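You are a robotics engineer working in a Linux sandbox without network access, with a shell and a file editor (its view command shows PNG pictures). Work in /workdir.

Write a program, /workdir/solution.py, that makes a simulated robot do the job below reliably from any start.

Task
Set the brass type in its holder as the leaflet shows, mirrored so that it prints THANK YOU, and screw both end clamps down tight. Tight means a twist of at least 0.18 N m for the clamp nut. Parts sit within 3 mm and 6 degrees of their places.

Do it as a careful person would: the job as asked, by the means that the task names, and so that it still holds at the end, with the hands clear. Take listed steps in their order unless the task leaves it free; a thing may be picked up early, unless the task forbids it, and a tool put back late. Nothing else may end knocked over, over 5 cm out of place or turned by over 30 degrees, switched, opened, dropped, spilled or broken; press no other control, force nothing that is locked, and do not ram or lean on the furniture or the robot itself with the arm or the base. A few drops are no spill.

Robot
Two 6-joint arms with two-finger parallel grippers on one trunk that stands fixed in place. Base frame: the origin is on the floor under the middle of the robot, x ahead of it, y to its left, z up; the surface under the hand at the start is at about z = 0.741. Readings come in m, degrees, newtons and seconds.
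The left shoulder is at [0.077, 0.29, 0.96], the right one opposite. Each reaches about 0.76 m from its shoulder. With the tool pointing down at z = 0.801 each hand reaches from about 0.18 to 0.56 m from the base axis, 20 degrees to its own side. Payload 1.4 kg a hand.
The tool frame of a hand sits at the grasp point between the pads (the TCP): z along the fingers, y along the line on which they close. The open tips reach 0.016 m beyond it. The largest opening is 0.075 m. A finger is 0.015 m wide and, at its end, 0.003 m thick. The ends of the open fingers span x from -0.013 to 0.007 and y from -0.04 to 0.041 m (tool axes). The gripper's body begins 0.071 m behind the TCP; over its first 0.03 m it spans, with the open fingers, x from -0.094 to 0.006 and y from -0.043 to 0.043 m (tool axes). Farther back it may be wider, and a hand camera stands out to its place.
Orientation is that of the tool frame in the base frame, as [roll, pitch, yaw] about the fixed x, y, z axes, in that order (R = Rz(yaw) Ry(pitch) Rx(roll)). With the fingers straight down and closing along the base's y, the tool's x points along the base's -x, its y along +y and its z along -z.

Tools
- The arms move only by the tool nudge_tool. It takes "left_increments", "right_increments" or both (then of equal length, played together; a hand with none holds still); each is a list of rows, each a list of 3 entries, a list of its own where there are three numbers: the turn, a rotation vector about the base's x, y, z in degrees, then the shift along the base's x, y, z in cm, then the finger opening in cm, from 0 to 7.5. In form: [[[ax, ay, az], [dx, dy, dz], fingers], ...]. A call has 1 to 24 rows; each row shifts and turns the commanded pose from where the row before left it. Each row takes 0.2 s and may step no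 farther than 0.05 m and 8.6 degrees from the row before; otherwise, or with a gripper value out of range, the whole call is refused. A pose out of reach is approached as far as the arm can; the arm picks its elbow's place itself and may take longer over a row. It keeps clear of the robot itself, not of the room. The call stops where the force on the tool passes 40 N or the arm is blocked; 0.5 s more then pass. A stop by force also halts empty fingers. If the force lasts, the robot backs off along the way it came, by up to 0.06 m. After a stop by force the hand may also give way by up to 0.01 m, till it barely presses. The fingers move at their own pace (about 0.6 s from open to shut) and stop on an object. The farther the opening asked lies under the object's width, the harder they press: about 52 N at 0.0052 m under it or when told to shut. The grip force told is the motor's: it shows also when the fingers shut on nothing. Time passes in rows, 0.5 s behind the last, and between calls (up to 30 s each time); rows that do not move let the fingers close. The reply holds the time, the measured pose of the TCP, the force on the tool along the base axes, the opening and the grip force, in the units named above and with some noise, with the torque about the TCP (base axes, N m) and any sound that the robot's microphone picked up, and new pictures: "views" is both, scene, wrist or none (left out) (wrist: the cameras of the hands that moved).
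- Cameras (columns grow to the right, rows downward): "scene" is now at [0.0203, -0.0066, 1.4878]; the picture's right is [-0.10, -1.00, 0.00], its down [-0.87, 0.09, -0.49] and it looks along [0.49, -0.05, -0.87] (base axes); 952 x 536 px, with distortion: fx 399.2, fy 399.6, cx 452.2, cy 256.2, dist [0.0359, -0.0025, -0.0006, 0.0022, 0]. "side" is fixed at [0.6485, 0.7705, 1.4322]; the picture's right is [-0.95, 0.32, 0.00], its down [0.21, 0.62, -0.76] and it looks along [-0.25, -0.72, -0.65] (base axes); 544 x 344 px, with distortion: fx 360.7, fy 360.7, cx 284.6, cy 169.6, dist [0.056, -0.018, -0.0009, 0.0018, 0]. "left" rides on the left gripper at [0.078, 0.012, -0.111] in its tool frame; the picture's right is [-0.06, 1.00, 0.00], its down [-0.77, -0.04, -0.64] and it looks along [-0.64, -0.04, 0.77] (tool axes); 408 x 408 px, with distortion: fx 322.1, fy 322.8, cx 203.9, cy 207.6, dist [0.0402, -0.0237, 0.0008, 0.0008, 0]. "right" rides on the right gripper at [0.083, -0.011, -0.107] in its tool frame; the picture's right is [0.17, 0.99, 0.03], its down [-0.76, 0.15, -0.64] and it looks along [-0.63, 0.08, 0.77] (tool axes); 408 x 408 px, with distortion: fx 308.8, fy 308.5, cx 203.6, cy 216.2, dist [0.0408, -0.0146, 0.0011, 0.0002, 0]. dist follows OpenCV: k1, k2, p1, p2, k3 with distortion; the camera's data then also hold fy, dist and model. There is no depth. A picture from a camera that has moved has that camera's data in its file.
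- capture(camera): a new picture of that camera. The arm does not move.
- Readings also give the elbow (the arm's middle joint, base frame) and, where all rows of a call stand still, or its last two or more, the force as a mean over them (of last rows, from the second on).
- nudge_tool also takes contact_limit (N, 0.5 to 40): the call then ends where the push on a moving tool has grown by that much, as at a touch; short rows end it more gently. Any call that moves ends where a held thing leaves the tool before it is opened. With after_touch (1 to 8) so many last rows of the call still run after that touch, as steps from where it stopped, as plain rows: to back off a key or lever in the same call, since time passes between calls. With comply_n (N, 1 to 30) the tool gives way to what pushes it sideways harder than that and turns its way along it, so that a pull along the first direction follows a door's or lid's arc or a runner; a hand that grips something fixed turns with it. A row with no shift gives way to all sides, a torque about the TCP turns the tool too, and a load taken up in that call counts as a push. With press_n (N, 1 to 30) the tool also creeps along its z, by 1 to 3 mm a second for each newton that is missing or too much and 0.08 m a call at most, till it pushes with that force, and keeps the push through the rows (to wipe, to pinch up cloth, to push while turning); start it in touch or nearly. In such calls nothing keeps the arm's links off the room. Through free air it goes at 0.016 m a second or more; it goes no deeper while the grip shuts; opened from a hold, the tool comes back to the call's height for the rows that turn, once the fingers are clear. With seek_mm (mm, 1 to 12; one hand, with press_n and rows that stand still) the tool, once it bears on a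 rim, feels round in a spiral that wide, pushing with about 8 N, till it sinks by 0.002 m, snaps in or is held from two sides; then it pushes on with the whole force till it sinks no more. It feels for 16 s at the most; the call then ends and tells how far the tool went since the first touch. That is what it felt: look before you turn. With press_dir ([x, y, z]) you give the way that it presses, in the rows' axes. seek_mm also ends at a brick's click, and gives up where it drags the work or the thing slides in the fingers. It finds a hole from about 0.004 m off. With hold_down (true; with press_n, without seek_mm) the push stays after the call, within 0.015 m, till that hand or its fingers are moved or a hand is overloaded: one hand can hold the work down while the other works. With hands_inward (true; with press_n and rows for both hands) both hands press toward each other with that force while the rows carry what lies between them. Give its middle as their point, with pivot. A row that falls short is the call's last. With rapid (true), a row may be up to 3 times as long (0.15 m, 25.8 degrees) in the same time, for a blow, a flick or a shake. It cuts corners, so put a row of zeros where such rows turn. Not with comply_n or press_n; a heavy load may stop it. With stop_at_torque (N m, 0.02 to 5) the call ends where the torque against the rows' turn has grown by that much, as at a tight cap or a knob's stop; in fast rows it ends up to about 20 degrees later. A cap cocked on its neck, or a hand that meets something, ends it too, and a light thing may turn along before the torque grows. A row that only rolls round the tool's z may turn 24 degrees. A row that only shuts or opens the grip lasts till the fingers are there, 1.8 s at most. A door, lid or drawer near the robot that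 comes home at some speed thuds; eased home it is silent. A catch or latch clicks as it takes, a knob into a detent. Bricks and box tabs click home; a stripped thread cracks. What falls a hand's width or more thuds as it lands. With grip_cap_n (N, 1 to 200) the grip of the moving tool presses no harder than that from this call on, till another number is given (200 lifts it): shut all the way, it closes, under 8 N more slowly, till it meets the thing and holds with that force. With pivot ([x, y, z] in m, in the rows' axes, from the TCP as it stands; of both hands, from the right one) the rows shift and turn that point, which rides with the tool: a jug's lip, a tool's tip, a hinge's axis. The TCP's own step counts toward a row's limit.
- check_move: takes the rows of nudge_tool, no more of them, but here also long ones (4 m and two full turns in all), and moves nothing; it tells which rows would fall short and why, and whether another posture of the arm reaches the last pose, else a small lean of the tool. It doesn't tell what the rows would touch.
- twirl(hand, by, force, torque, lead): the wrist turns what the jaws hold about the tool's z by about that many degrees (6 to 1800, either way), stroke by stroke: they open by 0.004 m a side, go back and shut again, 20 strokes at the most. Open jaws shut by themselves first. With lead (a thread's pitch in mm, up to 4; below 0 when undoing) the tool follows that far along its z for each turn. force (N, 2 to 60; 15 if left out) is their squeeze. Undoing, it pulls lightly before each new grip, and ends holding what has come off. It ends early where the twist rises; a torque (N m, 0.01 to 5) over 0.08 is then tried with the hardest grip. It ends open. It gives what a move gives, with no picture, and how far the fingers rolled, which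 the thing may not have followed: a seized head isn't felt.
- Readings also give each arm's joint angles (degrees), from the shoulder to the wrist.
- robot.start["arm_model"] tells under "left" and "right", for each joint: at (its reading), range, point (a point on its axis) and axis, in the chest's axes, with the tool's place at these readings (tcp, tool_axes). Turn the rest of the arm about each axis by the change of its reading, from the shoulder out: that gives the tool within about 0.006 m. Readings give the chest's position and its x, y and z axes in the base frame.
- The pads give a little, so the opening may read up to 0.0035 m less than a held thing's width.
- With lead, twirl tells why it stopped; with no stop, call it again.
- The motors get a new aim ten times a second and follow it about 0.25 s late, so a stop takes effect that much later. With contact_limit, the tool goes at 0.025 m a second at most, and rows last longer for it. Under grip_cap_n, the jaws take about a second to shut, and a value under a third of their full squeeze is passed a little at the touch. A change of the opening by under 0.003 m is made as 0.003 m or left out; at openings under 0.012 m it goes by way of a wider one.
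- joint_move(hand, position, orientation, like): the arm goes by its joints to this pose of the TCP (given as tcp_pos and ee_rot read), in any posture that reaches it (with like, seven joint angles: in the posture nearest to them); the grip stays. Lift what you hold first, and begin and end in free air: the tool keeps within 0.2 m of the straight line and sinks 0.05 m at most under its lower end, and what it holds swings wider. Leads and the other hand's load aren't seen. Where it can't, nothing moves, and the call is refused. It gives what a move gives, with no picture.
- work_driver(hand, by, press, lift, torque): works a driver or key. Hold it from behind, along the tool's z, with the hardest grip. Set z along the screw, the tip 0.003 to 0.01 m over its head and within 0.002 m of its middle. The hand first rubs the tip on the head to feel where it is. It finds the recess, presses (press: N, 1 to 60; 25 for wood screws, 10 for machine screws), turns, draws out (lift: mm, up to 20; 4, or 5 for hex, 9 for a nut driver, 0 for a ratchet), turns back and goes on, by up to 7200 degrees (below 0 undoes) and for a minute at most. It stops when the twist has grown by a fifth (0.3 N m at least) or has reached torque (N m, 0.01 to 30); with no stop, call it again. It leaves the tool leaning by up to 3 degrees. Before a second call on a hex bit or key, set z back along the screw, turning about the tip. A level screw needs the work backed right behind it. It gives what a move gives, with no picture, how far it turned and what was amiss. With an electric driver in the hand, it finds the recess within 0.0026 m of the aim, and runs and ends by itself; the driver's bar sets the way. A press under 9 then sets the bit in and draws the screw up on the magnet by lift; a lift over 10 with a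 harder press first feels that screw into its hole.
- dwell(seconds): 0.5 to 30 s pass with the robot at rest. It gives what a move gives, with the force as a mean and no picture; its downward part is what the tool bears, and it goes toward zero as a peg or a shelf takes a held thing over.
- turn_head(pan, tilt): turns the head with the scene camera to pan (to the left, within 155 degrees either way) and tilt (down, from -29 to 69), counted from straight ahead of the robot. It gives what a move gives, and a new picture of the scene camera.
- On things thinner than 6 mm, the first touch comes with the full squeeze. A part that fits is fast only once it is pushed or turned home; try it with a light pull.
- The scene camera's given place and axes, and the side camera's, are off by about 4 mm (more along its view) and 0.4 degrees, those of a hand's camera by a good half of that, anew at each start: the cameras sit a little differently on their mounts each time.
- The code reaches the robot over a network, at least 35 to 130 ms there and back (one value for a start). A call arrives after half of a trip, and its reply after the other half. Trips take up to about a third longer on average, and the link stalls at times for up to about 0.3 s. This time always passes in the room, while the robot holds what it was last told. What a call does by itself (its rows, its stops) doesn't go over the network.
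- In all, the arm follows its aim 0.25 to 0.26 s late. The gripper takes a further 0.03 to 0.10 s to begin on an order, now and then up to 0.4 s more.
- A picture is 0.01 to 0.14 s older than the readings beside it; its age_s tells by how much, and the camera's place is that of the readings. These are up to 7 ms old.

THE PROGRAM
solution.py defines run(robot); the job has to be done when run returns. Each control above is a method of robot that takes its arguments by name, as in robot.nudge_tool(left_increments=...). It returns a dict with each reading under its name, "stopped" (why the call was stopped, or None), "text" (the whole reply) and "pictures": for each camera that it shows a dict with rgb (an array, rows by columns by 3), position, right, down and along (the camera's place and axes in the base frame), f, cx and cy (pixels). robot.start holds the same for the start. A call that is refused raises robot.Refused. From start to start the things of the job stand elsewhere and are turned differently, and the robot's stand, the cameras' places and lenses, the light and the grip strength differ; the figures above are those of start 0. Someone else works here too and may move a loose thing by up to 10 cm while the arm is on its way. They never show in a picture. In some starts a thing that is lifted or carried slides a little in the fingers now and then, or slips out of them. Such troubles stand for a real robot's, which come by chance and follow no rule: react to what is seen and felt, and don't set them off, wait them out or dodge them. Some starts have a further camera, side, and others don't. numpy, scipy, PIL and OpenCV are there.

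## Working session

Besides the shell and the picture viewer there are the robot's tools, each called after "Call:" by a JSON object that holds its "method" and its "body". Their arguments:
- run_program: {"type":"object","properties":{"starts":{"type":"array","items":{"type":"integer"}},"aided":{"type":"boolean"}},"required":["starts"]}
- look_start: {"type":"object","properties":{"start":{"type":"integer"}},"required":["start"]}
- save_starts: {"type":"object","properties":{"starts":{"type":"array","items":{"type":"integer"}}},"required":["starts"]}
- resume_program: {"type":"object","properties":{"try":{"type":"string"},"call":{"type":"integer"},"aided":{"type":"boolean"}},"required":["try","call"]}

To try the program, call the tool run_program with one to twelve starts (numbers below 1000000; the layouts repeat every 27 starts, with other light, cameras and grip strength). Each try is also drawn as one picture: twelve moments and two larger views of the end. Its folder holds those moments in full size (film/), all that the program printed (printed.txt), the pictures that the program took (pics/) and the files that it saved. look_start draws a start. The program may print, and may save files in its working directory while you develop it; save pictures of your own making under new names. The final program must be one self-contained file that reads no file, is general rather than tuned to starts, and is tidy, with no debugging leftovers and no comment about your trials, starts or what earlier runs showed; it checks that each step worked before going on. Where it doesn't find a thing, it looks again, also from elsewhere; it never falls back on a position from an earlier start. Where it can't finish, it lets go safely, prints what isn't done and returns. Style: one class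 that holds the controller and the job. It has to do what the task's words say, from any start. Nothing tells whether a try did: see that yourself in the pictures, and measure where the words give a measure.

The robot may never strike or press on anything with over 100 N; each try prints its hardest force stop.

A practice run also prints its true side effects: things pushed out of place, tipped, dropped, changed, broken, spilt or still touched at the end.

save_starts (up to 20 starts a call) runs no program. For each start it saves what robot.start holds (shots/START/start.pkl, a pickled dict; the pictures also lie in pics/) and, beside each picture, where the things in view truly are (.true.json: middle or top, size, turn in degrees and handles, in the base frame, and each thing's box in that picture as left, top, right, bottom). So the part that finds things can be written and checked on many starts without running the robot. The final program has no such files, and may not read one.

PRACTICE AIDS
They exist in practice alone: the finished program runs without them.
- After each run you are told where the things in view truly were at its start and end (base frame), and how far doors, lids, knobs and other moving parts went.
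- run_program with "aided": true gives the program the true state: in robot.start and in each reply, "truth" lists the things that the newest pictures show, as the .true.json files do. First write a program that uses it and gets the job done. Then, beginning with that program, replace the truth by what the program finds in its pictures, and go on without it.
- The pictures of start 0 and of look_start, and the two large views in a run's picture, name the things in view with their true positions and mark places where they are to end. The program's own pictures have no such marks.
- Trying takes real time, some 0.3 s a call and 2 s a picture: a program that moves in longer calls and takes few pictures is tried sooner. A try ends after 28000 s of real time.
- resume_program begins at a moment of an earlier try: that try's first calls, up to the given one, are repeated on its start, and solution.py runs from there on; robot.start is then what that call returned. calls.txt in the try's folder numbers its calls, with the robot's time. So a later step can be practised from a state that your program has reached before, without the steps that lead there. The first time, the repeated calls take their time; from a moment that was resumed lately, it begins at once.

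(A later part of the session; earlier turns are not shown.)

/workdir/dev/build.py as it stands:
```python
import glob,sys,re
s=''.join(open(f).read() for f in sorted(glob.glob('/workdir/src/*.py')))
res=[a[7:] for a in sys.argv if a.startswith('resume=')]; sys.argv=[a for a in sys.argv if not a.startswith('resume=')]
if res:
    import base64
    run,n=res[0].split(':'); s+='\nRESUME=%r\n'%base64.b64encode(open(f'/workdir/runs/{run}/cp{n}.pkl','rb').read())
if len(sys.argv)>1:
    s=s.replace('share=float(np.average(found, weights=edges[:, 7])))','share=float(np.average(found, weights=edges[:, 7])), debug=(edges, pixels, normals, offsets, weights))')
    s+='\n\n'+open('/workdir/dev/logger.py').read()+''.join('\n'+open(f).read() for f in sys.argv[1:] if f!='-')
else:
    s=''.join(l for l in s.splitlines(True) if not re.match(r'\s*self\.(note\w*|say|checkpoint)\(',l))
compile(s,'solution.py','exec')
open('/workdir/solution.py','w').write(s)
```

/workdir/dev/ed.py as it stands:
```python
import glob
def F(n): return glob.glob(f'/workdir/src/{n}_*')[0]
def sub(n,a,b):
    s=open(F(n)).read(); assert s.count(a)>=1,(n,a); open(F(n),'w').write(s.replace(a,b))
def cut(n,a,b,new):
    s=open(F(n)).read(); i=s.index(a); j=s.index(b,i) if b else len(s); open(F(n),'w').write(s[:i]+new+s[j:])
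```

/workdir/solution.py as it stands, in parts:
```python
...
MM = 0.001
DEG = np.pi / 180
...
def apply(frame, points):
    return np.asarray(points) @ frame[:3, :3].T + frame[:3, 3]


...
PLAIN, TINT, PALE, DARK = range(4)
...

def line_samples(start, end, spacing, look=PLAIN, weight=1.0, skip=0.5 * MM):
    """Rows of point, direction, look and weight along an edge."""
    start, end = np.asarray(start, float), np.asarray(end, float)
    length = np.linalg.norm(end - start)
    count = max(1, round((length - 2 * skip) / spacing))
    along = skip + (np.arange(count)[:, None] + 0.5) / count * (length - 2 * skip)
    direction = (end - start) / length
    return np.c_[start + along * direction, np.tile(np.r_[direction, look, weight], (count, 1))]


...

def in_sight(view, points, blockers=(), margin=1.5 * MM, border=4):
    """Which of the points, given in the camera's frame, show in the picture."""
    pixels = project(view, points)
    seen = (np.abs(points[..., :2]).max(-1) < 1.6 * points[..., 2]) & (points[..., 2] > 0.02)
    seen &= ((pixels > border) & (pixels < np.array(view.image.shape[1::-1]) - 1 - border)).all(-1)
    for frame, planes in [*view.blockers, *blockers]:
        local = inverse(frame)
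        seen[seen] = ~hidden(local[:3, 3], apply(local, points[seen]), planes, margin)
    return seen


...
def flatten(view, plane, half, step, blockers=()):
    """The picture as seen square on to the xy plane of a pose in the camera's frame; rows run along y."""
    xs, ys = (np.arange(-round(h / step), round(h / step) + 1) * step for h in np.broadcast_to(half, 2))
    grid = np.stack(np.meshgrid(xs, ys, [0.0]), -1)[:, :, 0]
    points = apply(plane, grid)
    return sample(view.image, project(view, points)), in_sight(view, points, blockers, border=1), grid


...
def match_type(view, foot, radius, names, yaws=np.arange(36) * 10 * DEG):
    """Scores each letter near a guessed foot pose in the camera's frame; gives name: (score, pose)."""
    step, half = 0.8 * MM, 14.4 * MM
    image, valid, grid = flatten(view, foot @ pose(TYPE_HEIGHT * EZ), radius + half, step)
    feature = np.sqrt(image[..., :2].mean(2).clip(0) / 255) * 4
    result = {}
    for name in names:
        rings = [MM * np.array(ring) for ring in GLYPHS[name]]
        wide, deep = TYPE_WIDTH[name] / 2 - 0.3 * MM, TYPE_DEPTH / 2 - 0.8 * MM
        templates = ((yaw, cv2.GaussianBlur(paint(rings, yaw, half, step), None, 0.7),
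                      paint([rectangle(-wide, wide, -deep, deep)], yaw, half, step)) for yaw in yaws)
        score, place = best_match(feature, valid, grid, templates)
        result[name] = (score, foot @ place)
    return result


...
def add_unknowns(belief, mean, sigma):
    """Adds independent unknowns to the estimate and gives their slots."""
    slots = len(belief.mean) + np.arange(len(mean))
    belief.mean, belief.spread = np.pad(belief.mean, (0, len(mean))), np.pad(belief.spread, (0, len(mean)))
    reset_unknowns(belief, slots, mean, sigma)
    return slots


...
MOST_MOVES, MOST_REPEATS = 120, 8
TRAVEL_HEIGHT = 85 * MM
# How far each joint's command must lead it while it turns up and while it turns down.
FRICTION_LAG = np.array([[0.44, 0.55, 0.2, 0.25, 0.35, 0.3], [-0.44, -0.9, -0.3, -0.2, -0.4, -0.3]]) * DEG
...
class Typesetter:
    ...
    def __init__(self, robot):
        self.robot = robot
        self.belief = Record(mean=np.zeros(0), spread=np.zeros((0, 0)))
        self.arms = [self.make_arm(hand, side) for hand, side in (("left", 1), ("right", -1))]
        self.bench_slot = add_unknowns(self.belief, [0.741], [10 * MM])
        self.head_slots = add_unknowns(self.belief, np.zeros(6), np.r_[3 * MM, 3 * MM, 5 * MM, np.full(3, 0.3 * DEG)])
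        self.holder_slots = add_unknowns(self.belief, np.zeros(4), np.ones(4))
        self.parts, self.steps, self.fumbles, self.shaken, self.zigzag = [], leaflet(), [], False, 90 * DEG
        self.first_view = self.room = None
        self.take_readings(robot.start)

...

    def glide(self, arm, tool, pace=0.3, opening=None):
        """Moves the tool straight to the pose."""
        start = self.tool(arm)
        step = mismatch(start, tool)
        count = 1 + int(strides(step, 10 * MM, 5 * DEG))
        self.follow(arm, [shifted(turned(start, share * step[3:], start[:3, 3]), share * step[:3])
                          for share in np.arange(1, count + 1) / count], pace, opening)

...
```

```bash
cd /workdir/dev && python3 - <<'EOF'
from ed import *
sub(60,"add_unknowns(self.belief, [0.741], [10 * MM])","add_unknowns(self.belief, [NOMINAL_BENCH], [10 * MM])")
sub(50,"TRAVEL_HEIGHT = 85 * MM\n","# The bench's nominal height only seeds the estimate, which the cameras then correct.\nNOMINAL_BENCH, TRAVEL_HEIGHT = 0.741, 85 * MM\n")
EOF
cd .. && python3 dev/build.py && wc solution.py && awk 'length>120{print FNR}' solution.py; grep -n "say(\|note\|checkpoint\|U6\|truth\|open(\|pickle" solution.py
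python3 - <<'EOF'
import ast,re,collections
s=open('/workdir/solution.py').read(); t=ast.parse(s)
words=collections.Counter(re.findall(r'[A-Za-z_]\w*',s))
defs=[n.name for n in ast.walk(t) if isinstance(n,(ast.FunctionDef,ast.ClassDef))]
tops=[x.id for n in t.body if isinstance(n,ast.Assign) for tg in n.targets for x in ast.walk(tg) if isinstance(x,ast.Name)]
imps=[(a.asname or a.name) for n in t.body if isinstance(n,(ast.Import,ast.ImportFrom)) for a in n.names]
print('unused',[d for d in defs+tops+imps if words[d]<2])
for f in ast.walk(t):
    if isinstance(f,ast.FunctionDef):
        st={x.id for x in ast.walk(f) if isinstance(x,ast.Name) and isinstance(x.ctx,ast.Store)}|{a.arg for a in f.args.args}
        ld={x.id for x in ast.walk(f) if isinstance(x,ast.Name) and isinstance(x.ctx,ast.Load)}
        if st-ld-{'_','self'}: print(f.name,st-ld)
attr_s={x.attr for x in ast.walk(t) if isinstance(x,ast.Attribute) and isinstance(x.ctx,ast.Store)}|{k.arg for x in ast.walk(t) if isinstance(x,ast.Call) and getattr(x.func,'id','')=='Record' for k in x.keywords}
attr_l={x.attr for x in ast.walk(t) if isinstance(x,ast.Attribute) and isinstance(x.ctx,ast.Load)}
print('attrs never read',attr_s-attr_l)
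print(re.findall(r'\n\n\n\n',s), [i for i,l in enumerate(s.split('\n')) if l!=l.rstrip()])
EOF
grep -n "flatten(" solution.py; grep -n "match_type(" solution.py
```

```text
  2111  13596 109033 solution.py
unused ['__init__']
attrs never read set()
[] []
446:def flatten(view, plane, half, step, blockers=()):
569:    image, valid, grid = flatten(view, foot @ pose(TYPE_HEIGHT * EZ), radius + half, step)
585:    image, valid, grid = flatten(view, foot @ pose(NUT_HEIGHT * EZ), radius + half, step)
605:    image, valid, grid = flatten(view, top, radius + half, step)
618:    image, valid, grid = flatten(view, clamp @ pose(CLAMP_HEIGHT * EZ), 8 * MM, 0.5 * MM)
685:    image, valid, grid = flatten(view, inverse(camera) @ plane, MAP_HALF, MAP_STEP)
566:def match_type(view, foot, radius, names, yaws=np.arange(36) * 10 * DEG):
643:    letters = match_type(view, middle, radius, [name for name in names if name in ROW])
```

```bash
cd /workdir && cat > dev/lint.py <<'EOF'
import ast,re,collections
s=open('/workdir/solution.py').read(); t=ast.parse(s)
words=collections.Counter(re.findall(r'[A-Za-z_]\w*',s))
defs=[n.name for n in ast.walk(t) if isinstance(n,(ast.FunctionDef,ast.ClassDef))]
tops=[x.id for n in t.body if isinstance(n,ast.Assign) for tg in n.targets for x in ast.walk(tg) if isinstance(x,ast.Name)]
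imps=[(a.asname or a.name) for n in t.body if isinstance(n,(ast.Import,ast.ImportFrom)) for a in n.names]
print('unused',[d for d in defs+tops+imps if words[d]<2])
calls=collections.defaultdict(list)
for c in ast.walk(t):
    if isinstance(c,ast.Call): calls[getattr(c.func,'id',None) or getattr(c.func,'attr',None)].append(c)
for f in ast.walk(t):
    if isinstance(f,ast.FunctionDef):
        st={x.id for x in ast.walk(f) if isinstance(x,ast.Name) and isinstance(x.ctx,ast.Store)}|{a.arg for a in f.args.args}
        ld={x.id for x in ast.walk(f) if isinstance(x,ast.Name) and isinstance(x.ctx,ast.Load)}
        if st-ld-{'_','self'}: print('locals',f.name,st-ld)
        args=[a.arg for a in f.args.args if a.arg!='self']
        for i,a in enumerate(args):
            if i>=len(args)-len(f.args.defaults):
                if not any(len(c.args)>i or any(isinstance(x,ast.Starred) for x in c.args) or any(k.arg==a for k in c.keywords) for c in calls[f.name]): print('default never overridden',f.name,a)
attr_s={x.attr for x in ast.walk(t) if isinstance(x,ast.Attribute) and isinstance(x.ctx,ast.Store)}|{k.arg for x in ast.walk(t) if isinstance(x,ast.Call) and getattr(x.func,'id','')=='Record' for k in x.keywords}
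attr_l={x.attr for x in ast.walk(t) if isinstance(x,ast.Attribute) and isinstance(x.ctx,ast.Load)}
print('attrs never read',attr_s-attr_l)
print('long',[i+1 for i,l in enumerate(s.split('\n')) if len(l)>120],'debug',re.findall(r'say\(|note\w*\(|checkpoint|truth|pickle',s))
EOF
python3 dev/lint.py
```

```text
unused ['__init__']
default never overridden line_samples skip
default never overridden in_sight margin
default never overridden flatten blockers
default never overridden match_type yaws
default never overridden holder mean
default never overridden glide opening
attrs never read set()
long [] debug []
```

```bash
cd /workdir/dev && python3 - <<'EOF'
from ed import *
sub(20,"def line_samples(start, end, spacing, look=PLAIN, weight=1.0, skip=0.5 * MM):","def line_samples(start, end, spacing, look=PLAIN, weight=1.0):")
sub(20,"    length = np.linalg.norm(end - start)\n","    length, skip = np.linalg.norm(end - start), 0.5 * MM\n")
sub(30,"def in_sight(view, points, blockers=(), margin=1.5 * MM, border=4):","def in_sight(view, points, blockers=(), border=4):")
sub(30,"apply(local, points[seen]), planes, margin)","apply(local, points[seen]), planes, 1.5 * MM)")
sub(30,"def flatten(view, plane, half, step, blockers=()):","def flatten(view, plane, half, step):")
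sub(30,"in_sight(view, points, blockers, border=1)","in_sight(view, points, border=1)")
sub(30,"def match_type(view, foot, radius, names, yaws=np.arange(36) * 10 * DEG):","def match_type(view, foot, radius, names):")
sub(30,"    step, half = 0.8 * MM, 14.4 * MM\n","    step, half, yaws = 0.8 * MM, 14.4 * MM, np.arange(36) * 10 * DEG\n")
sub(62,"def glide(self, arm, tool, pace=0.3, opening=None):","def glide(self, arm, tool, pace=0.3):")
sub(62,"for share in np.arange(1, count + 1) / count], pace, opening)","for share in np.arange(1, count + 1) / count], pace)")
EOF
cd .. && grep -n "flatten(\|match_type(\|in_sight(\|glide(" dev/logger.py dev/log*.py 2>/dev/null | head; python3 dev/build.py && python3 dev/lint.py && python3 -c "import solution" && cp solution.py dev/sol_051.py && rm -rf src_051 && cp -r src src_051
```

```text
unused ['__init__']
default never overridden holder mean
attrs never read set()
long [] debug []
```

Call:
{"method": "run_program", "body": {"starts": [1100,1101,1102,1103,1104,1105,1106,1107,1108,1109,1110,1111]}}

```text
start 1100: the program ran to its end; ended at 1596 s after 1029 calls; force stops 0; side effects: none; picture: runs/051_start1100/film.png
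truly, at the start (base frame, m): letter t type middle [0.453, -0.308, 0.742], turned -101.0 degrees; letter h type middle [0.446, 0.489, 0.742], turned 116.0 degrees; letter a type middle [0.442, -0.098, 0.742], turned -42.0 degrees; letter n type middle [0.334, -0.048, 0.742], turned 179.0 degrees; letter k type middle [0.448, 0.268, 0.742], turned -8.0 degrees; heart type middle [0.492, 0.226, 0.742], turned 162.0 degrees; letter y type middle [0.522, 0.32, 0.742], turned 108.0 degrees; letter o type middle [0.236, 0.11, 0.742], turned -54.0 degrees; letter u type middle [0.346, -0.203, 0.742], turned -39.0 degrees; end clamp middle [0.357, 0.148, 0.736], turned -138.0 degrees; end clamp middle [0.547, 0.098, 0.736], turned -117.0 degrees; clamp nut middle [0.494, -0.18, 0.737], turned -166.0 degrees; clamp nut middle [0.558, 0.002, 0.737], turned 138.0 degrees
truly, at the end (base frame, m): letter t type middle [0.463, 0.008, 0.754], turned -84.0 degrees; letter h type middle [0.461, 0.024, 0.754], turned -84.0 degrees; letter a type middle [0.46, 0.042, 0.754], turned -85.0 degrees; letter n type middle [0.458, 0.06, 0.754], turned -85.0 degrees; letter k type middle [0.456, 0.079, 0.754], turned -86.0 degrees; heart type middle [0.454, 0.098, 0.754], turned -86.0 degrees; letter y type middle [0.452, 0.117, 0.754], turned -86.0 degrees; letter o type middle [0.45, 0.136, 0.754], turned -86.0 degrees; letter u type middle [0.449, 0.155, 0.754], turned -85.0 degrees; end clamp middle [0.465, -0.026, 0.748], turned -84.0 degrees; end clamp middle [0.445, 0.189, 0.748], turned 95.0 degrees; clamp nut middle [0.467, -0.037, 0.76], turned 19.0 degrees; clamp nut middle [0.444, 0.201, 0.76], turned 67.0 degrees; leaflet middle [0.664, 0.36, 0.863], turned -84.0 degrees
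The type is set and both clamps are tight.

start 1101: the program ran to its end; ended at 2321 s after 1470 calls; force stops 0; side effects: none; picture: runs/051_start1101/film.png
truly, at the start (base frame, m): letter t type middle [0.413, -0.019, 0.753], turned 171.0 degrees; letter h type middle [0.594, -0.08, 0.753], turned -137.0 degrees; letter a type middle [0.62, 0.002, 0.753], turned 68.0 degrees; letter n type middle [0.555, 0.081, 0.753], turned -11.0 degrees; letter k type middle [0.364, 0.13, 0.753], turned -44.0 degrees; heart type middle [0.414, 0.021, 0.753], turned -14.0 degrees; letter y type middle [0.596, 0.316, 0.753], turned -64.0 degrees; letter o type middle [0.354, 0.304, 0.753], turned -117.0 degrees; letter u type middle [0.338, -0.151, 0.753], turned 162.0 degrees; end clamp middle [0.439, -0.355, 0.747], turned 115.0 degrees; end clamp middle [0.441, -0.246, 0.747], turned -144.0 degrees; clamp nut middle [0.491, 0.406, 0.747], turned -136.0 degrees; clamp nut middle [0.619, -0.136, 0.747], turned 90.0 degrees
truly, at the end (base frame, m): letter t type middle [0.483, -0.029, 0.765], turned -90.0 degrees; letter h type middle [0.483, -0.012, 0.765], turned -90.0 degrees; letter a type middle [0.483, 0.005, 0.765], turned -90.0 degrees; letter n type middle [0.483, 0.024, 0.765], turned -91.0 degrees; letter k type middle [0.483, 0.042, 0.765], turned -90.0 degrees; heart type middle [0.483, 0.061, 0.765], turned -90.0 degrees; letter y type middle [0.483, 0.081, 0.765], turned -90.0 degrees; letter o type middle [0.483, 0.099, 0.765], turned 89.0 degrees; letter u type middle [0.483, 0.118, 0.765], turned -90.0 degrees; end clamp middle [0.484, 0.152, 0.759], turned 90.0 degrees; end clamp middle [0.483, -0.062, 0.759], turned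 -90.0 degrees; clamp nut middle [0.483, 0.164, 0.77], turned -16.0 degrees; clamp nut middle [0.483, -0.075, 0.77], turned -2.0 degrees
Setback: stopped in row 7 (left hand): the held thing left the tool; the commanded pose is now the measured one
Setback: stopped in row 7 (left hand): the held thing left the tool; the commanded pose is now the measured one
The type is set and both clamps are tight.

start 1102: the program ran to its end; ended at 1584 s after 1032 calls; force stops 0; side effects: none; picture: runs/051_start1102/film.png
truly, at the start (base frame, m): letter t type middle [0.64, 0.274, 0.756], turned -136.0 degrees; letter h type middle [0.399, 0.116, 0.756], turned 108.0 degrees; letter a type middle [0.354, 0.075, 0.756], turned -39.0 degrees; letter n type middle [0.561, 0.214, 0.756], turned -141.0 degrees; letter k type middle [0.362, 0.241, 0.756], turned -130.0 degrees; heart type middle [0.456, -0.197, 0.756], turned 138.0 degrees; letter y type middle [0.317, -0.015, 0.756], turned 149.0 degrees; letter o type middle [0.383, -0.032, 0.756], turned 31.0 degrees; letter u type middle [0.405, 0.055, 0.756], turned -50.0 degrees; end clamp middle [0.322, -0.252, 0.75], turned -153.0 degrees; end clamp middle [0.488, -0.325, 0.75], turned 151.0 degrees; clamp nut middle [0.558, 0.001, 0.75], turned -68.0 degrees; clamp nut middle [0.356, 0.372, 0.75], turned 143.0 degrees
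truly, at the end (base frame, m): letter t type middle [0.475, -0.001, 0.768], turned -94.0 degrees; letter h type middle [0.477, 0.015, 0.768], turned 86.0 degrees; letter a type middle [0.478, 0.033, 0.768], turned -94.0 degrees; letter n type middle [0.48, 0.051, 0.768], turned 86.0 degrees; letter k type middle [0.481, 0.068, 0.768], turned -94.0 degrees; heart type middle [0.482, 0.088, 0.768], turned -95.0 degrees; letter y type middle [0.484, 0.108, 0.768], turned -94.0 degrees; letter o type middle [0.485, 0.127, 0.768], turned -94.0 degrees; letter u type middle [0.487, 0.145, 0.768], turned -94.0 degrees; end clamp middle [0.473, -0.034, 0.762], turned -94.0 degrees; end clamp middle [0.489, 0.179, 0.762], turned 86.0 degrees; clamp nut middle [0.472, -0.047, 0.773], turned -164.0 degrees; clamp nut middle [0.49, 0.192, 0.773], turned 49.0 degrees
The type is set and both clamps are tight.

start 1103: the program ran to its end; ended at 1770 s after 1152 calls; force stops 0; side effects: none; picture: runs/051_start1103/film.png
truly, at the start (base frame, m): letter t type middle [0.375, 0.173, 0.742], turned 96.0 degrees; letter h type middle [0.548, -0.246, 0.742], turned -71.0 degrees; letter a type middle [0.577, 0.301, 0.742], turned -83.0 degrees; letter n type middle [0.551, 0.078, 0.742], turned 105.0 degrees; letter k type middle [0.371, 0.1, 0.742], turned 180.0 degrees; heart type middle [0.58, -0.174, 0.742], turned 165.0 degrees; letter y type middle [0.62, 0.081, 0.742], turned -7.0 degrees; letter o type middle [0.641, -0.249, 0.742], turned -142.0 degrees; letter u type middle [0.614, 0.165, 0.742], turned -112.0 degrees; end clamp middle [0.619, -0.324, 0.736], turned -119.0 degrees; end clamp middle [0.454, 0.33, 0.736], turned -12.0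 degrees; clamp nut middle [0.39, 0.006, 0.736], turned 145.0 degrees; clamp nut middle [0.375, -0.18, 0.736], turned -27.0 degrees
truly, at the end (base frame, m): letter t type middle [0.478, -0.024, 0.754], turned -87.0 degrees; letter h type middle [0.477, -0.008, 0.754], turned 93.0 degrees; letter a type middle [0.477, 0.01, 0.754], turned -87.0 degrees; letter n type middle [0.476, 0.028, 0.754], turned 92.0 degrees; letter k type middle [0.475, 0.045, 0.754], turned -88.0 degrees; heart type middle [0.474, 0.064, 0.754], turned -88.0 degrees; letter y type middle [0.473, 0.083, 0.754], turned -88.0 degrees; letter o type middle [0.472, 0.104, 0.754], turned -88.0 degrees; letter u type middle [0.471, 0.122, 0.754], turned -87.0 degrees; end clamp middle [0.47, 0.156, 0.748], turned 92.0 degrees; end clamp middle [0.48, -0.057, 0.748], turned -87.0 degrees; clamp nut middle [0.469, 0.169, 0.759], turned 59.0 degrees; clamp nut middle [0.48, -0.07, 0.759], turned 155.0 degrees
The type is set and both clamps are tight.

start 1104: the program ran to its end; ended at 1713 s after 1121 calls; force stops 0; side effects: none; picture: runs/051_start1104/film.png
truly, at the start (base frame, m): letter t type middle [0.311, -0.17, 0.752], turned 137.0 degrees; letter h type middle [0.378, 0.131, 0.752], turned 152.0 degrees; letter a type middle [0.577, -0.178, 0.752], turned 161.0 degrees; letter n type middle [0.549, -0.027, 0.752], turned 54.0 degrees; letter k type middle [0.396, -0.055, 0.752], turned -154.0 degrees; heart type middle [0.554, 0.115, 0.752], turned -172.0 degrees; letter y type middle [0.559, 0.188, 0.752], turned -57.0 degrees; letter o type middle [0.615, 0.069, 0.752], turned 130.0 degrees; letter u type middle [0.337, -0.018, 0.752],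 turned -1.0 degrees; end clamp middle [0.435, -0.194, 0.745], turned 117.0 degrees; end clamp middle [0.501, -0.351, 0.745], turned 18.0 degrees; clamp nut middle [0.453, 0.27, 0.746], turned 10.0 degrees; clamp nut middle [0.539, 0.056, 0.746], turned 70.0 degrees
truly, at the end (base frame, m): letter t type middle [0.457, -0.013, 0.764], turned -97.0 degrees; letter h type middle [0.459, 0.004, 0.764], turned 83.0 degrees; letter a type middle [0.461, 0.021, 0.764], turned -97.0 degrees; letter n type middle [0.463, 0.039, 0.764], turned 83.0 degrees; letter k type middle [0.465, 0.057, 0.764], turned -97.0 degrees; heart type middle [0.467, 0.076, 0.764], turned -96.0 degrees; letter y type middle [0.47, 0.098, 0.764], turned -97.0 degrees; letter o type middle [0.647, 0.116, 0.749], turned -119.0 degrees; letter u type middle [0.337, -0.018, 0.752], turned -1.0 degrees; end clamp middle [0.454, -0.046, 0.757], turned -97.0 degrees; end clamp middle [0.501, -0.351, 0.745], turned 18.0 degrees; clamp nut middle [0.453, 0.27, 0.746], turned 10.0 degrees; clamp nut middle [0.452, -0.058, 0.769], turned -102.0 degrees; glitter jar middle [0.621, -0.556, 0.768], turned -119.0 degrees
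Setback: stopped in row 9 (left hand): the held thing left the tool; the commanded pose is now the measured one
Setback: the O was not found
Setback: the O was not found
Setback: the O was not found
Setback: the O was not found
Setback: the O was not found
Setback: the O was not found
Setback: the O was not found
Setback: the O was not found
Not done: O, U, clamp, nut

start 1105: the program ran to its end; ended at 1607 s after 1061 calls; force stops 0; side effects: none; picture: runs/051_start1105/film.png
truly, at the start (base frame, m): letter t type middle [0.512, 0.254, 0.759], turned -85.0 degrees; letter h type middle [0.49, -0.128, 0.759], turned 68.0 degrees; letter a type middle [0.481, -0.244, 0.759], turned 58.0 degrees; letter n type middle [0.575, -0.234, 0.759], turned -92.0 degrees; letter k type middle [0.365, -0.247, 0.759], turned -95.0 degrees; heart type middle [0.546, 0.163, 0.759], turned 169.0 degrees; letter y type middle [0.465, 0.291, 0.759], turned 25.0 degrees; letter o type middle [0.328, 0.154, 0.759], turned 94.0 degrees; letter u type middle [0.57, 0.091, 0.759], turned 20.0 degrees; end clamp middle [0.573, -0.014, 0.753], turned 144.0 degrees; end clamp middle [0.509, 0.452, 0.753], turned 74.0 degrees; clamp nut middle [0.355, -0.083, 0.753], turned -116.0 degrees; clamp nut middle [0.559, -0.145, 0.753], turned 102.0 degrees
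truly, at the end (base frame, m): letter t type middle [0.462, 0.014, 0.771], turned -85.0 degrees; letter h type middle [0.46, 0.03, 0.771], turned 95.0 degrees; letter a type middle [0.459, 0.048, 0.771], turned -85.0 degrees; letter n type middle [0.457, 0.066, 0.771], turned -85.0 degrees; letter k type middle [0.455, 0.085, 0.771], turned -85.0 degrees; heart type middle [0.453, 0.104, 0.771], turned -85.0 degrees; letter y type middle [0.451, 0.125, 0.771], turned -85.0 degrees; letter o type middle [0.449, 0.143, 0.771], turned 95.0 degrees; letter u type middle [0.447, 0.161, 0.771], turned -85.0 degrees; end clamp middle [0.444, 0.195, 0.765], turned 95.0 degrees; end clamp middle [0.465, -0.02, 0.765], turned -85.0 degrees; clamp nut middle [0.466, -0.031, 0.776], turned 53.0 degrees; clamp nut middle [0.443, 0.207, 0.776], turned 17.0 degrees
Setback: the T is not where it was
The type is set and both clamps are tight.

start 1106: the program ran to its end; ended at 2075 s after 1305 calls; force stops 0; side effects: none; picture: runs/051_start1106/film.png
truly, at the start (base frame, m): letter t type middle [0.611, -0.201, 0.743], turned 106.0 degrees; letter h type middle [0.538, 0.051, 0.743], turned -54.0 degrees; letter a type middle [0.409, -0.451, 0.743], turned 117.0 degrees; letter n type middle [0.527, -0.011, 0.743], turned 146.0 degrees; letter k type middle [0.58, -0.386, 0.743], turned 112.0 degrees; heart type middle [0.482, 0.204, 0.743], turned -160.0 degrees; letter y type middle [0.587, -0.115, 0.743], turned 5.0 degrees; letter o type middle [0.535, 0.129, 0.743], turned -131.0 degrees; letter u type middle [0.588, 0.036, 0.743], turned -172.0 degrees; end clamp middle [0.324, -0.305, 0.737], turned -44.0 degrees; end clamp middle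 [0.539, -0.317, 0.737], turned 10.0 degrees; clamp nut middle [0.366, 0.145, 0.737], turned 89.0 degrees; clamp nut middle [0.529, -0.275, 0.737], turned -91.0 degrees
truly, at the end (base frame, m): letter t type middle [0.457, -0.067, 0.755], turned -87.0 degrees; letter h type middle [0.456, -0.05, 0.755], turned -86.0 degrees; letter a type middle [0.454, -0.033, 0.755], turned -86.0 degrees; letter n type middle [0.453, -0.015, 0.755], turned 94.0 degrees; letter k type middle [0.452, 0.002, 0.755], turned -86.0 degrees; heart type middle [0.451, 0.021, 0.755], turned -86.0 degrees; letter y type middle [0.449, 0.042, 0.755], turned -86.0 degrees; letter o type middle [0.448, 0.06, 0.755], turned 94.0 degrees; letter u type middle [0.447, 0.079, 0.755], turned -86.0 degrees; end clamp middle [0.459, -0.1, 0.749], turned -87.0 degrees; end clamp middle [0.444, 0.113, 0.749], turned 94.0 degrees; clamp nut middle [0.444, 0.126, 0.76], turned 6.0 degrees; clamp nut middle [0.46, -0.113, 0.76], turned 91.0 degrees
Setback: stopped in row 7 (right hand): the held thing left the tool; the commanded pose is now the measured one
The type is set and both clamps are tight.

start 1107: the program ran to its end; ended at 1896 s after 1333 calls; force stops 0; side effects: none; picture: runs/051_start1107/film.png
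truly, at the start (base frame, m): letter t type middle [0.44, 0.245, 0.752], turned -104.0 degrees; letter h type middle [0.341, -0.052, 0.752], turned 72.0 degrees; letter a type middle [0.357, 0.162, 0.752], turned 87.0 degrees; letter n type middle [0.454, -0.304, 0.752], turned 43.0 degrees; letter k type middle [0.259, -0.16, 0.752], turned 57.0 degrees; heart type middle [0.606, 0.135, 0.752], turned -130.0 degrees; letter y type middle [0.614, -0.141, 0.752], turned -157.0 degrees; letter o type middle [0.536, -0.015, 0.752], turned -7.0 degrees; letter u type middle [0.465, 0.356, 0.752], turned -119.0 degrees; end clamp middle [0.339, -0.098, 0.746], turned -20.0 degrees; end clamp middle [0.309, 0.184, 0.746], turned -151.0 degrees; clamp nut middle [0.578, -0.199, 0.747], turned 157.0 degrees; clamp nut middle [0.337, 0.075, 0.747], turned -122.0 degrees
truly, at the end (base frame, m): letter t type middle [0.442, -0.059, 0.764], turned -91.0 degrees; letter h type middle [0.442, -0.042, 0.764], turned 89.0 degrees; letter a type middle [0.443, -0.025, 0.764], turned -91.0 degrees; letter n type middle [0.443, -0.007, 0.764], turned 89.0 degrees; letter k type middle [0.443, 0.01, 0.764], turned -91.0 degrees; heart type middle [0.443, 0.029, 0.764], turned -91.0 degrees; letter y type middle [0.443, 0.049, 0.764], turned -91.0 degrees; letter o type middle [0.443, 0.069, 0.764], turned 90.0 degrees; letter u type middle [0.444, 0.088, 0.764], turned -90.0 degrees; end clamp middle [0.444, 0.122, 0.758], turned 90.0 degrees; end clamp middle [0.442, -0.092, 0.758], turned -91.0 degrees; clamp nut middle [0.444, 0.134, 0.77], turned 76.0 degrees; clamp nut middle [0.442, -0.105, 0.77], turned 21.0 degrees; glitter jar middle [0.651, -0.606, 0.769], turned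 -133.0 degrees
Setback: the O did not go into its seat
The type is set and both clamps are tight.

start 1108: the program ran to its end; ended at 1727 s after 1152 calls; force stops 0; side effects: none; picture: runs/051_start1108/film.png
truly, at the start (base frame, m): letter t type middle [0.521, -0.175, 0.75], turned -25.0 degrees; letter h type middle [0.403, -0.1, 0.75], turned 166.0 degrees; letter a type middle [0.511, 0.405, 0.75], turned -177.0 degrees; letter n type middle [0.54, 0.335, 0.75], turned -124.0 degrees; letter k type middle [0.386, 0.085, 0.75], turned 124.0 degrees; heart type middle [0.581, -0.155, 0.75], turned -24.0 degrees; letter y type middle [0.585, 0.132, 0.75], turned 126.0 degrees; letter o type middle [0.654, 0.223, 0.75], turned -45.0 degrees; letter u type middle [0.568, 0.171, 0.75], turned -171.0 degrees; end clamp middle [0.429, 0.037, 0.744], turned -71.0 degrees; end clamp middle [0.573, 0.469, 0.744], turned 119.0 degrees; clamp nut middle [0.441, -0.132, 0.745], turned -153.0 degrees; clamp nut middle [0.54, -0.254, 0.745], turned 118.0 degrees
truly, at the end (base frame, m): letter t type middle [0.484, 0.011, 0.762], turned -96.0 degrees; letter h type middle [0.486, 0.027, 0.762], turned -96.0 degrees; letter a type middle [0.488, 0.045, 0.762], turned -97.0 degrees; letter n type middle [0.49, 0.064, 0.762], turned 83.0 degrees; letter k type middle [0.492, 0.081, 0.762], turned -97.0 degrees; heart type middle [0.494, 0.1, 0.762], turned -96.0 degrees; letter y type middle [0.497, 0.119, 0.762], turned -96.0 degrees; letter o type middle [0.499, 0.139, 0.762], turned -96.0 degrees; letter u type middle [0.501, 0.157, 0.762], turned -96.0 degrees; end clamp middle [0.504, 0.191, 0.756], turned 84.0 degrees; end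 clamp middle [0.48, -0.022, 0.756], turned -96.0 degrees; clamp nut middle [0.479, -0.034, 0.768], turned 21.0 degrees; clamp nut middle [0.506, 0.203, 0.768], turned 26.0 degrees; glitter jar middle [0.657, -0.541, 0.767], turned -122.0 degrees
The type is set and both clamps are tight.

start 1109: the program ran to its end; ended at 2104 s after 1422 calls; force stops 0; side effects: none; picture: runs/051_start1109/film.png
truly, at the start (base frame, m): letter t type middle [0.328, -0.044, 0.753], turned 154.0 degrees; letter h type middle [0.581, 0.067, 0.753], turned 82.0 degrees; letter a type middle [0.425, -0.025, 0.753], turned -116.0 degrees; letter n type middle [0.61, -0.333, 0.753], turned -32.0 degrees; letter k type middle [0.437, -0.252, 0.753], turned -79.0 degrees; heart type middle [0.556, -0.146, 0.753], turned 53.0 degrees; letter y type middle [0.403, 0.05, 0.753], turned -108.0 degrees; letter o type middle [0.335, 0.004, 0.753], turned 135.0 degrees; letter u type middle [0.625, -0.171, 0.753], turned 36.0 degrees; end clamp middle [0.348, -0.296, 0.747], turned 103.0 degrees; end clamp middle [0.505, 0.29, 0.747], turned 108.0 degrees; clamp nut middle [0.607, -0.396, 0.747], turned 67.0 degrees; clamp nut middle [0.529, -0.283, 0.747], turned -168.0 degrees
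truly, at the end (base frame, m): letter t type middle [0.482, -0.115, 0.765], turned -91.0 degrees; letter h type middle [0.482, -0.098, 0.765], turned 89.0 degrees; letter a type middle [0.483, -0.08, 0.765], turned -91.0 degrees; letter n type middle [0.482, -0.062, 0.765], turned 89.0 degrees; letter k type middle [0.482, -0.044, 0.765], turned -91.0 degrees; heart type middle [0.483, -0.024, 0.765], turned -90.0 degrees; letter y type middle [0.483, -0.005, 0.765], turned -90.0 degrees; letter o type middle [0.483, 0.014, 0.765], turned -90.0 degrees; letter u type middle [0.483, 0.032, 0.765], turned -90.0 degrees; end clamp middle [0.481, -0.148, 0.759], turned -91.0 degrees; end clamp middle [0.484, 0.067, 0.759], turned 89.0 degrees; clamp nut middle [0.483, 0.08, 0.77], turned -25.0 degrees; clamp nut middle [0.482, -0.16, 0.77], turned 12.0 degrees
Setback: stopped in row 9 (right hand): the held thing left the tool; the commanded pose is now the measured one
Setback: the clamp did not go on to its stud
The type is set and both clamps are tight.

start 1110: the program ran to its end; ended at 2554 s after 1639 calls; force stops 0; side effects: none; picture: runs/051_start1110/film.png
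truly, at the start (base frame, m): letter t type middle [0.398, 0.42, 0.747], turned -90.0 degrees; letter h type middle [0.353, 0.064, 0.747], turned -177.0 degrees; letter a type middle [0.316, -0.056, 0.747], turned 141.0 degrees; letter n type middle [0.62, -0.204, 0.747], turned 106.0 degrees; letter k type middle [0.65, 0.042, 0.747], turned 93.0 degrees; heart type middle [0.286, 0.28, 0.747], turned -47.0 degrees; letter y type middle [0.538, 0.287, 0.747], turned -102.0 degrees; letter o type middle [0.545, 0.153, 0.747], turned 60.0 degrees; letter u type middle [0.363, 0.165, 0.747], turned 152.0 degrees; end clamp middle [0.538, 0.206, 0.741], turned -167.0 degrees; end clamp middle [0.402, -0.234, 0.741], turned 18.0 degrees; clamp nut middle [0.494, -0.155, 0.741], turned 92.0 degrees; clamp nut middle [0.393, 0.002, 0.741], turned 112.0 degrees
truly, at the end (base frame, m): letter t type middle [0.454, 0.019, 0.759], turned -84.0 degrees; letter h type middle [0.452, 0.035, 0.759], turned -84.0 degrees; letter a type middle [0.45, 0.053, 0.759], turned -84.0 degrees; letter n type middle [0.448, 0.071, 0.759], turned 96.0 degrees; letter k type middle [0.446, 0.09, 0.759], turned -83.0 degrees; heart type middle [0.443, 0.108, 0.759], turned -84.0 degrees; letter y type middle [0.441, 0.128, 0.759], turned -83.0 degrees; letter o type middle [0.439, 0.146, 0.759], turned -83.0 degrees; letter u type middle [0.437, 0.164, 0.759], turned -83.0 degrees; end clamp middle [0.433, 0.199, 0.753], turned 97.0 degrees; end clamp middle [0.457, -0.015, 0.753], turned -84.0 degrees; clamp nut middle [0.432, 0.211, 0.764], turned 6.0 degrees; clamp nut middle [0.459, -0.027, 0.764], turned -96.0 degrees; leaflet middle [0.706, 0.398, 0.868], turned -91.0 degrees
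Setback: stopped in row 10 (right hand): the held thing left the tool; the commanded pose is now the measured one
Setback: stopped in row 7 (right hand): the held thing left the tool; the commanded pose is now the measured one
Setback: stopped in row 7 (right hand): the held thing left the tool; the commanded pose is now the measured one
The type is set and both clamps are tight.

start 1111: the program ran to its end; ended at 3085 s after 2145 calls; force stops 0; side effects: none; picture: runs/051_start1111/film.png
truly, at the start (base frame, m): letter t type middle [0.573, -0.262, 0.743], turned 55.0 degrees; letter h type middle [0.533, 0.041, 0.743], turned -97.0 degrees; letter a type middle [0.358, 0.126, 0.743], turned 51.0 degrees; letter n type middle [0.544, -0.02, 0.743], turned -127.0 degrees; letter k type middle [0.519, 0.24, 0.743], turned 109.0 degrees; heart type middle [0.642, -0.007, 0.743], turned 74.0 degrees; letter y type middle [0.57, 0.208, 0.743], turned 79.0 degrees; letter o type middle [0.35, -0.167, 0.743], turned -3.0 degrees; letter u type middle [0.582, -0.187, 0.743], turned -108.0 degrees; end clamp middle [0.439, -0.182, 0.737], turned -122.0 degrees; end clamp middle [0.581, 0.098, 0.737], turned 165.0 degrees; clamp nut middle [0.622, -0.135, 0.737], turned -177.0 degrees; clamp nut middle [0.538, -0.162, 0.737], turned -79.0 degrees
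truly, at the end (base frame, m): letter t type middle [0.49, -0.017, 0.755], turned -87.0 degrees; letter h type middle [0.489, 0.0, 0.755], turned -87.0 degrees; letter a type middle [0.488, 0.018, 0.755], turned -87.0 degrees; letter n type middle [0.487, 0.037, 0.755], turned 92.0 degrees; letter k type middle [0.486, 0.055, 0.755], turned -88.0 degrees; heart type middle [0.485, 0.075, 0.755], turned -87.0 degrees; letter y type middle [0.484, 0.094, 0.755], turned -87.0 degrees; letter o type middle [0.483, 0.112, 0.755], turned -87.0 degrees; letter u type middle [0.482, 0.131, 0.755], turned -88.0 degrees; end clamp middle [0.491, -0.05, 0.749], turned -87.0 degrees; end clamp middle [0.481, 0.164, 0.749], turned 92.0 degrees; clamp nut middle [0.48, 0.177, 0.76], turned 61.0 degrees; clamp nut middle [0.492, -0.062, 0.76], turned 131.0 degrees
Setback: stopped in row 7 (right hand): the held thing left the tool; the commanded pose is now the measured one
Setback: stopped in row 9 (right hand): the held thing left the tool; the commanded pose is now the measured one
Setback: stopped in row 6 (left hand): the held thing left the tool; the commanded pose is now the measured one
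Setback: stopped in row 10 (left hand): the held thing left the tool; the commanded pose is now the measured one
Setback: stopped in row 5 (left hand): the held thing left the tool; the commanded pose is now the measured one
Setback: stopped in row 9 (left hand): the held thing left the tool; the commanded pose is now the measured one
Setback: stopped in row 8 (left hand): the held thing left the tool; the commanded pose is now the measured one
Setback: stopped in row 6 (right hand): the held thing left the tool; the commanded pose is now the measured one
The type is set and both clamps are tight.
```

```bash
cd /workdir && ls runs/051_start1104 runs/051_start1104/pics | head -20; ls runs/051_start1104/pics | tail -30; grep -n "turn_head" runs/051_start1104/calls.txt | cut -c1-120 | head -30; cat dev/build.py; ls dev
```

```text
runs/051_start1104:
calls.txt
film
film.png
pics
printed.txt
solution.py

runs/051_start1104/pics:
000_left.json
000_left.png
000_right.json
000_right.png
000_scene.json
000_scene.png
000_side.json
000_side.png
003_scene.json
003_scene.png
004_left.json
974_scene.json
974_scene.png
975_scene.json
975_scene.png
977_left.json
977_left.png
980_scene.json
980_scene.png
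981_scene.json
981_scene.png
982_scene.json
982_scene.png
983_scene.json
983_scene.png
984_scene.json
984_scene.png
986_right.json
986_right.png
988_right.json
988_right.png
990_right.json
990_right.png
992_right.json
992_right.png
994_right.json
994_right.png
996_right.json
996_right.png
998_right.json
998_right.png
3:3 4.1 s turn_head
22:22 40.4 s turn_head
53:53 100.3 s turn_head
683:683 962.5 s turn_head
684:684 964.0 s turn_head
685:685 965.7 s turn_head
686:686 967.2 s turn_head
687:687 968.6 s turn_head
705:705 999.0 s turn_head
706:706 1000.6 s turn_head
707:707 1002.1 s turn_head
708:708 1003.5 s turn_head
713:713 1013.5 s turn_head
714:714 1015.0 s turn_head
715:715 1016.7 s turn_head
716:716 1018.2 s turn_head
717:717 1019.6 s turn_head
734:734 1049.2 s turn_head
735:735 1050.8 s turn_head
736:736 1052.3 s turn_head
737:737 1053.6 s turn_head
738:738 1054.8 s turn_head
739:739 1056.3 s turn_head
740:740 1058.0 s turn_head
741:741 1059.5 s turn_head
742:742 1060.9 s turn_head
759:759 1090.6 s turn_head
760:760 1092.2 s turn_head
761:761 1093.7 s turn_head
762:762 1095.1 s turn_head
import glob,sys,re
s=''.join(open(f).read() for f in sorted(glob.glob('/workdir/src/*.py')))
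res=[a[7:] for a in sys.argv if a.startswith('resume=')]; sys.argv=[a for a in sys.argv if not a.startswith('resume=')]
if res:
    import base64
    run,n=res[0].split(':'); s+='\nRESUME=%r\n'%base64.b64encode(open(f'/workdir/runs/{run}/cp{n}.pkl','rb').read())
if len(sys.argv)>1:
    s=s.replace('share=float(np.average(found, weights=edges[:, 7])))','share=float(np.average(found, weights=edges[:, 7])), debug=(edges, pixels, normals, offsets, weights))')
    s+='\n\n'+open('/workdir/dev/logger.py').read()+''.join('\n'+open(f).read() for f in sys.argv[1:] if f!='-')
else:
    s=''.join(l for l in s.splitlines(True) if not re.match(r'\s*self\.(note\w*|say|checkpoint)\(',l))
compile(s,'solution.py','exec')
open('/workdir/solution.py','w').write(s)
build.py
check.py
core.py
cp.py
crop.py
drift.py
e1.py
e10.py
e11.py
e2.py
e3.py
e4.py
e5.py
e6.py
e7.py
e8.py
e9.py
ed.py
exp_arm.py
exp_head.py
finger.pkl
fit_finger.py
fit_holder.py
ikfit.py
ikfit2.py
ikfit3.py
lib.py
lint.py
logger.py
m2.py
m3.py
m4.py
m5.py
m6.py
m7.py
m_data.py
m_fit.py
mdata.pkl
meas.pkl
meas2.pkl
mk_o.py
mont.py
notes.py
o.pkl
o_r.pkl
plot.py
q.py
sag.pkl
show.py
sits.py
slips.py
sol_043.py
sol_051.py
starts.pkl
t_armfit.py
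t_armfit2.py
t_armfit3.py
t_dbg.py
t_dims.py
t_far.py
t_far2.py
t_hand.py
t_hold.py
t_hold2.py
t_hold3.py
t_hold4.py
t_ik.py
t_lag.py
t_lag2.py
t_low.py
t_meas.py
t_nut.py
t_o.py
t_o2.py
t_parts.py
t_plan.py
t_play.py
t_plot.py
t_prof.py
t_rec.py
t_refit.py
t_replay.py
t_res.py
t_rim.py
t_rim2.py
t_sag.py
t_scene.py
t_tmp.py
t_tmp2.py
t_tmp3.py
t_top.py
t_up.py
t_up2.py
t_var.py
x_first.py
x_flip.py
x_gather.py
x_nut.py
x_review.py
x_roll.py
```

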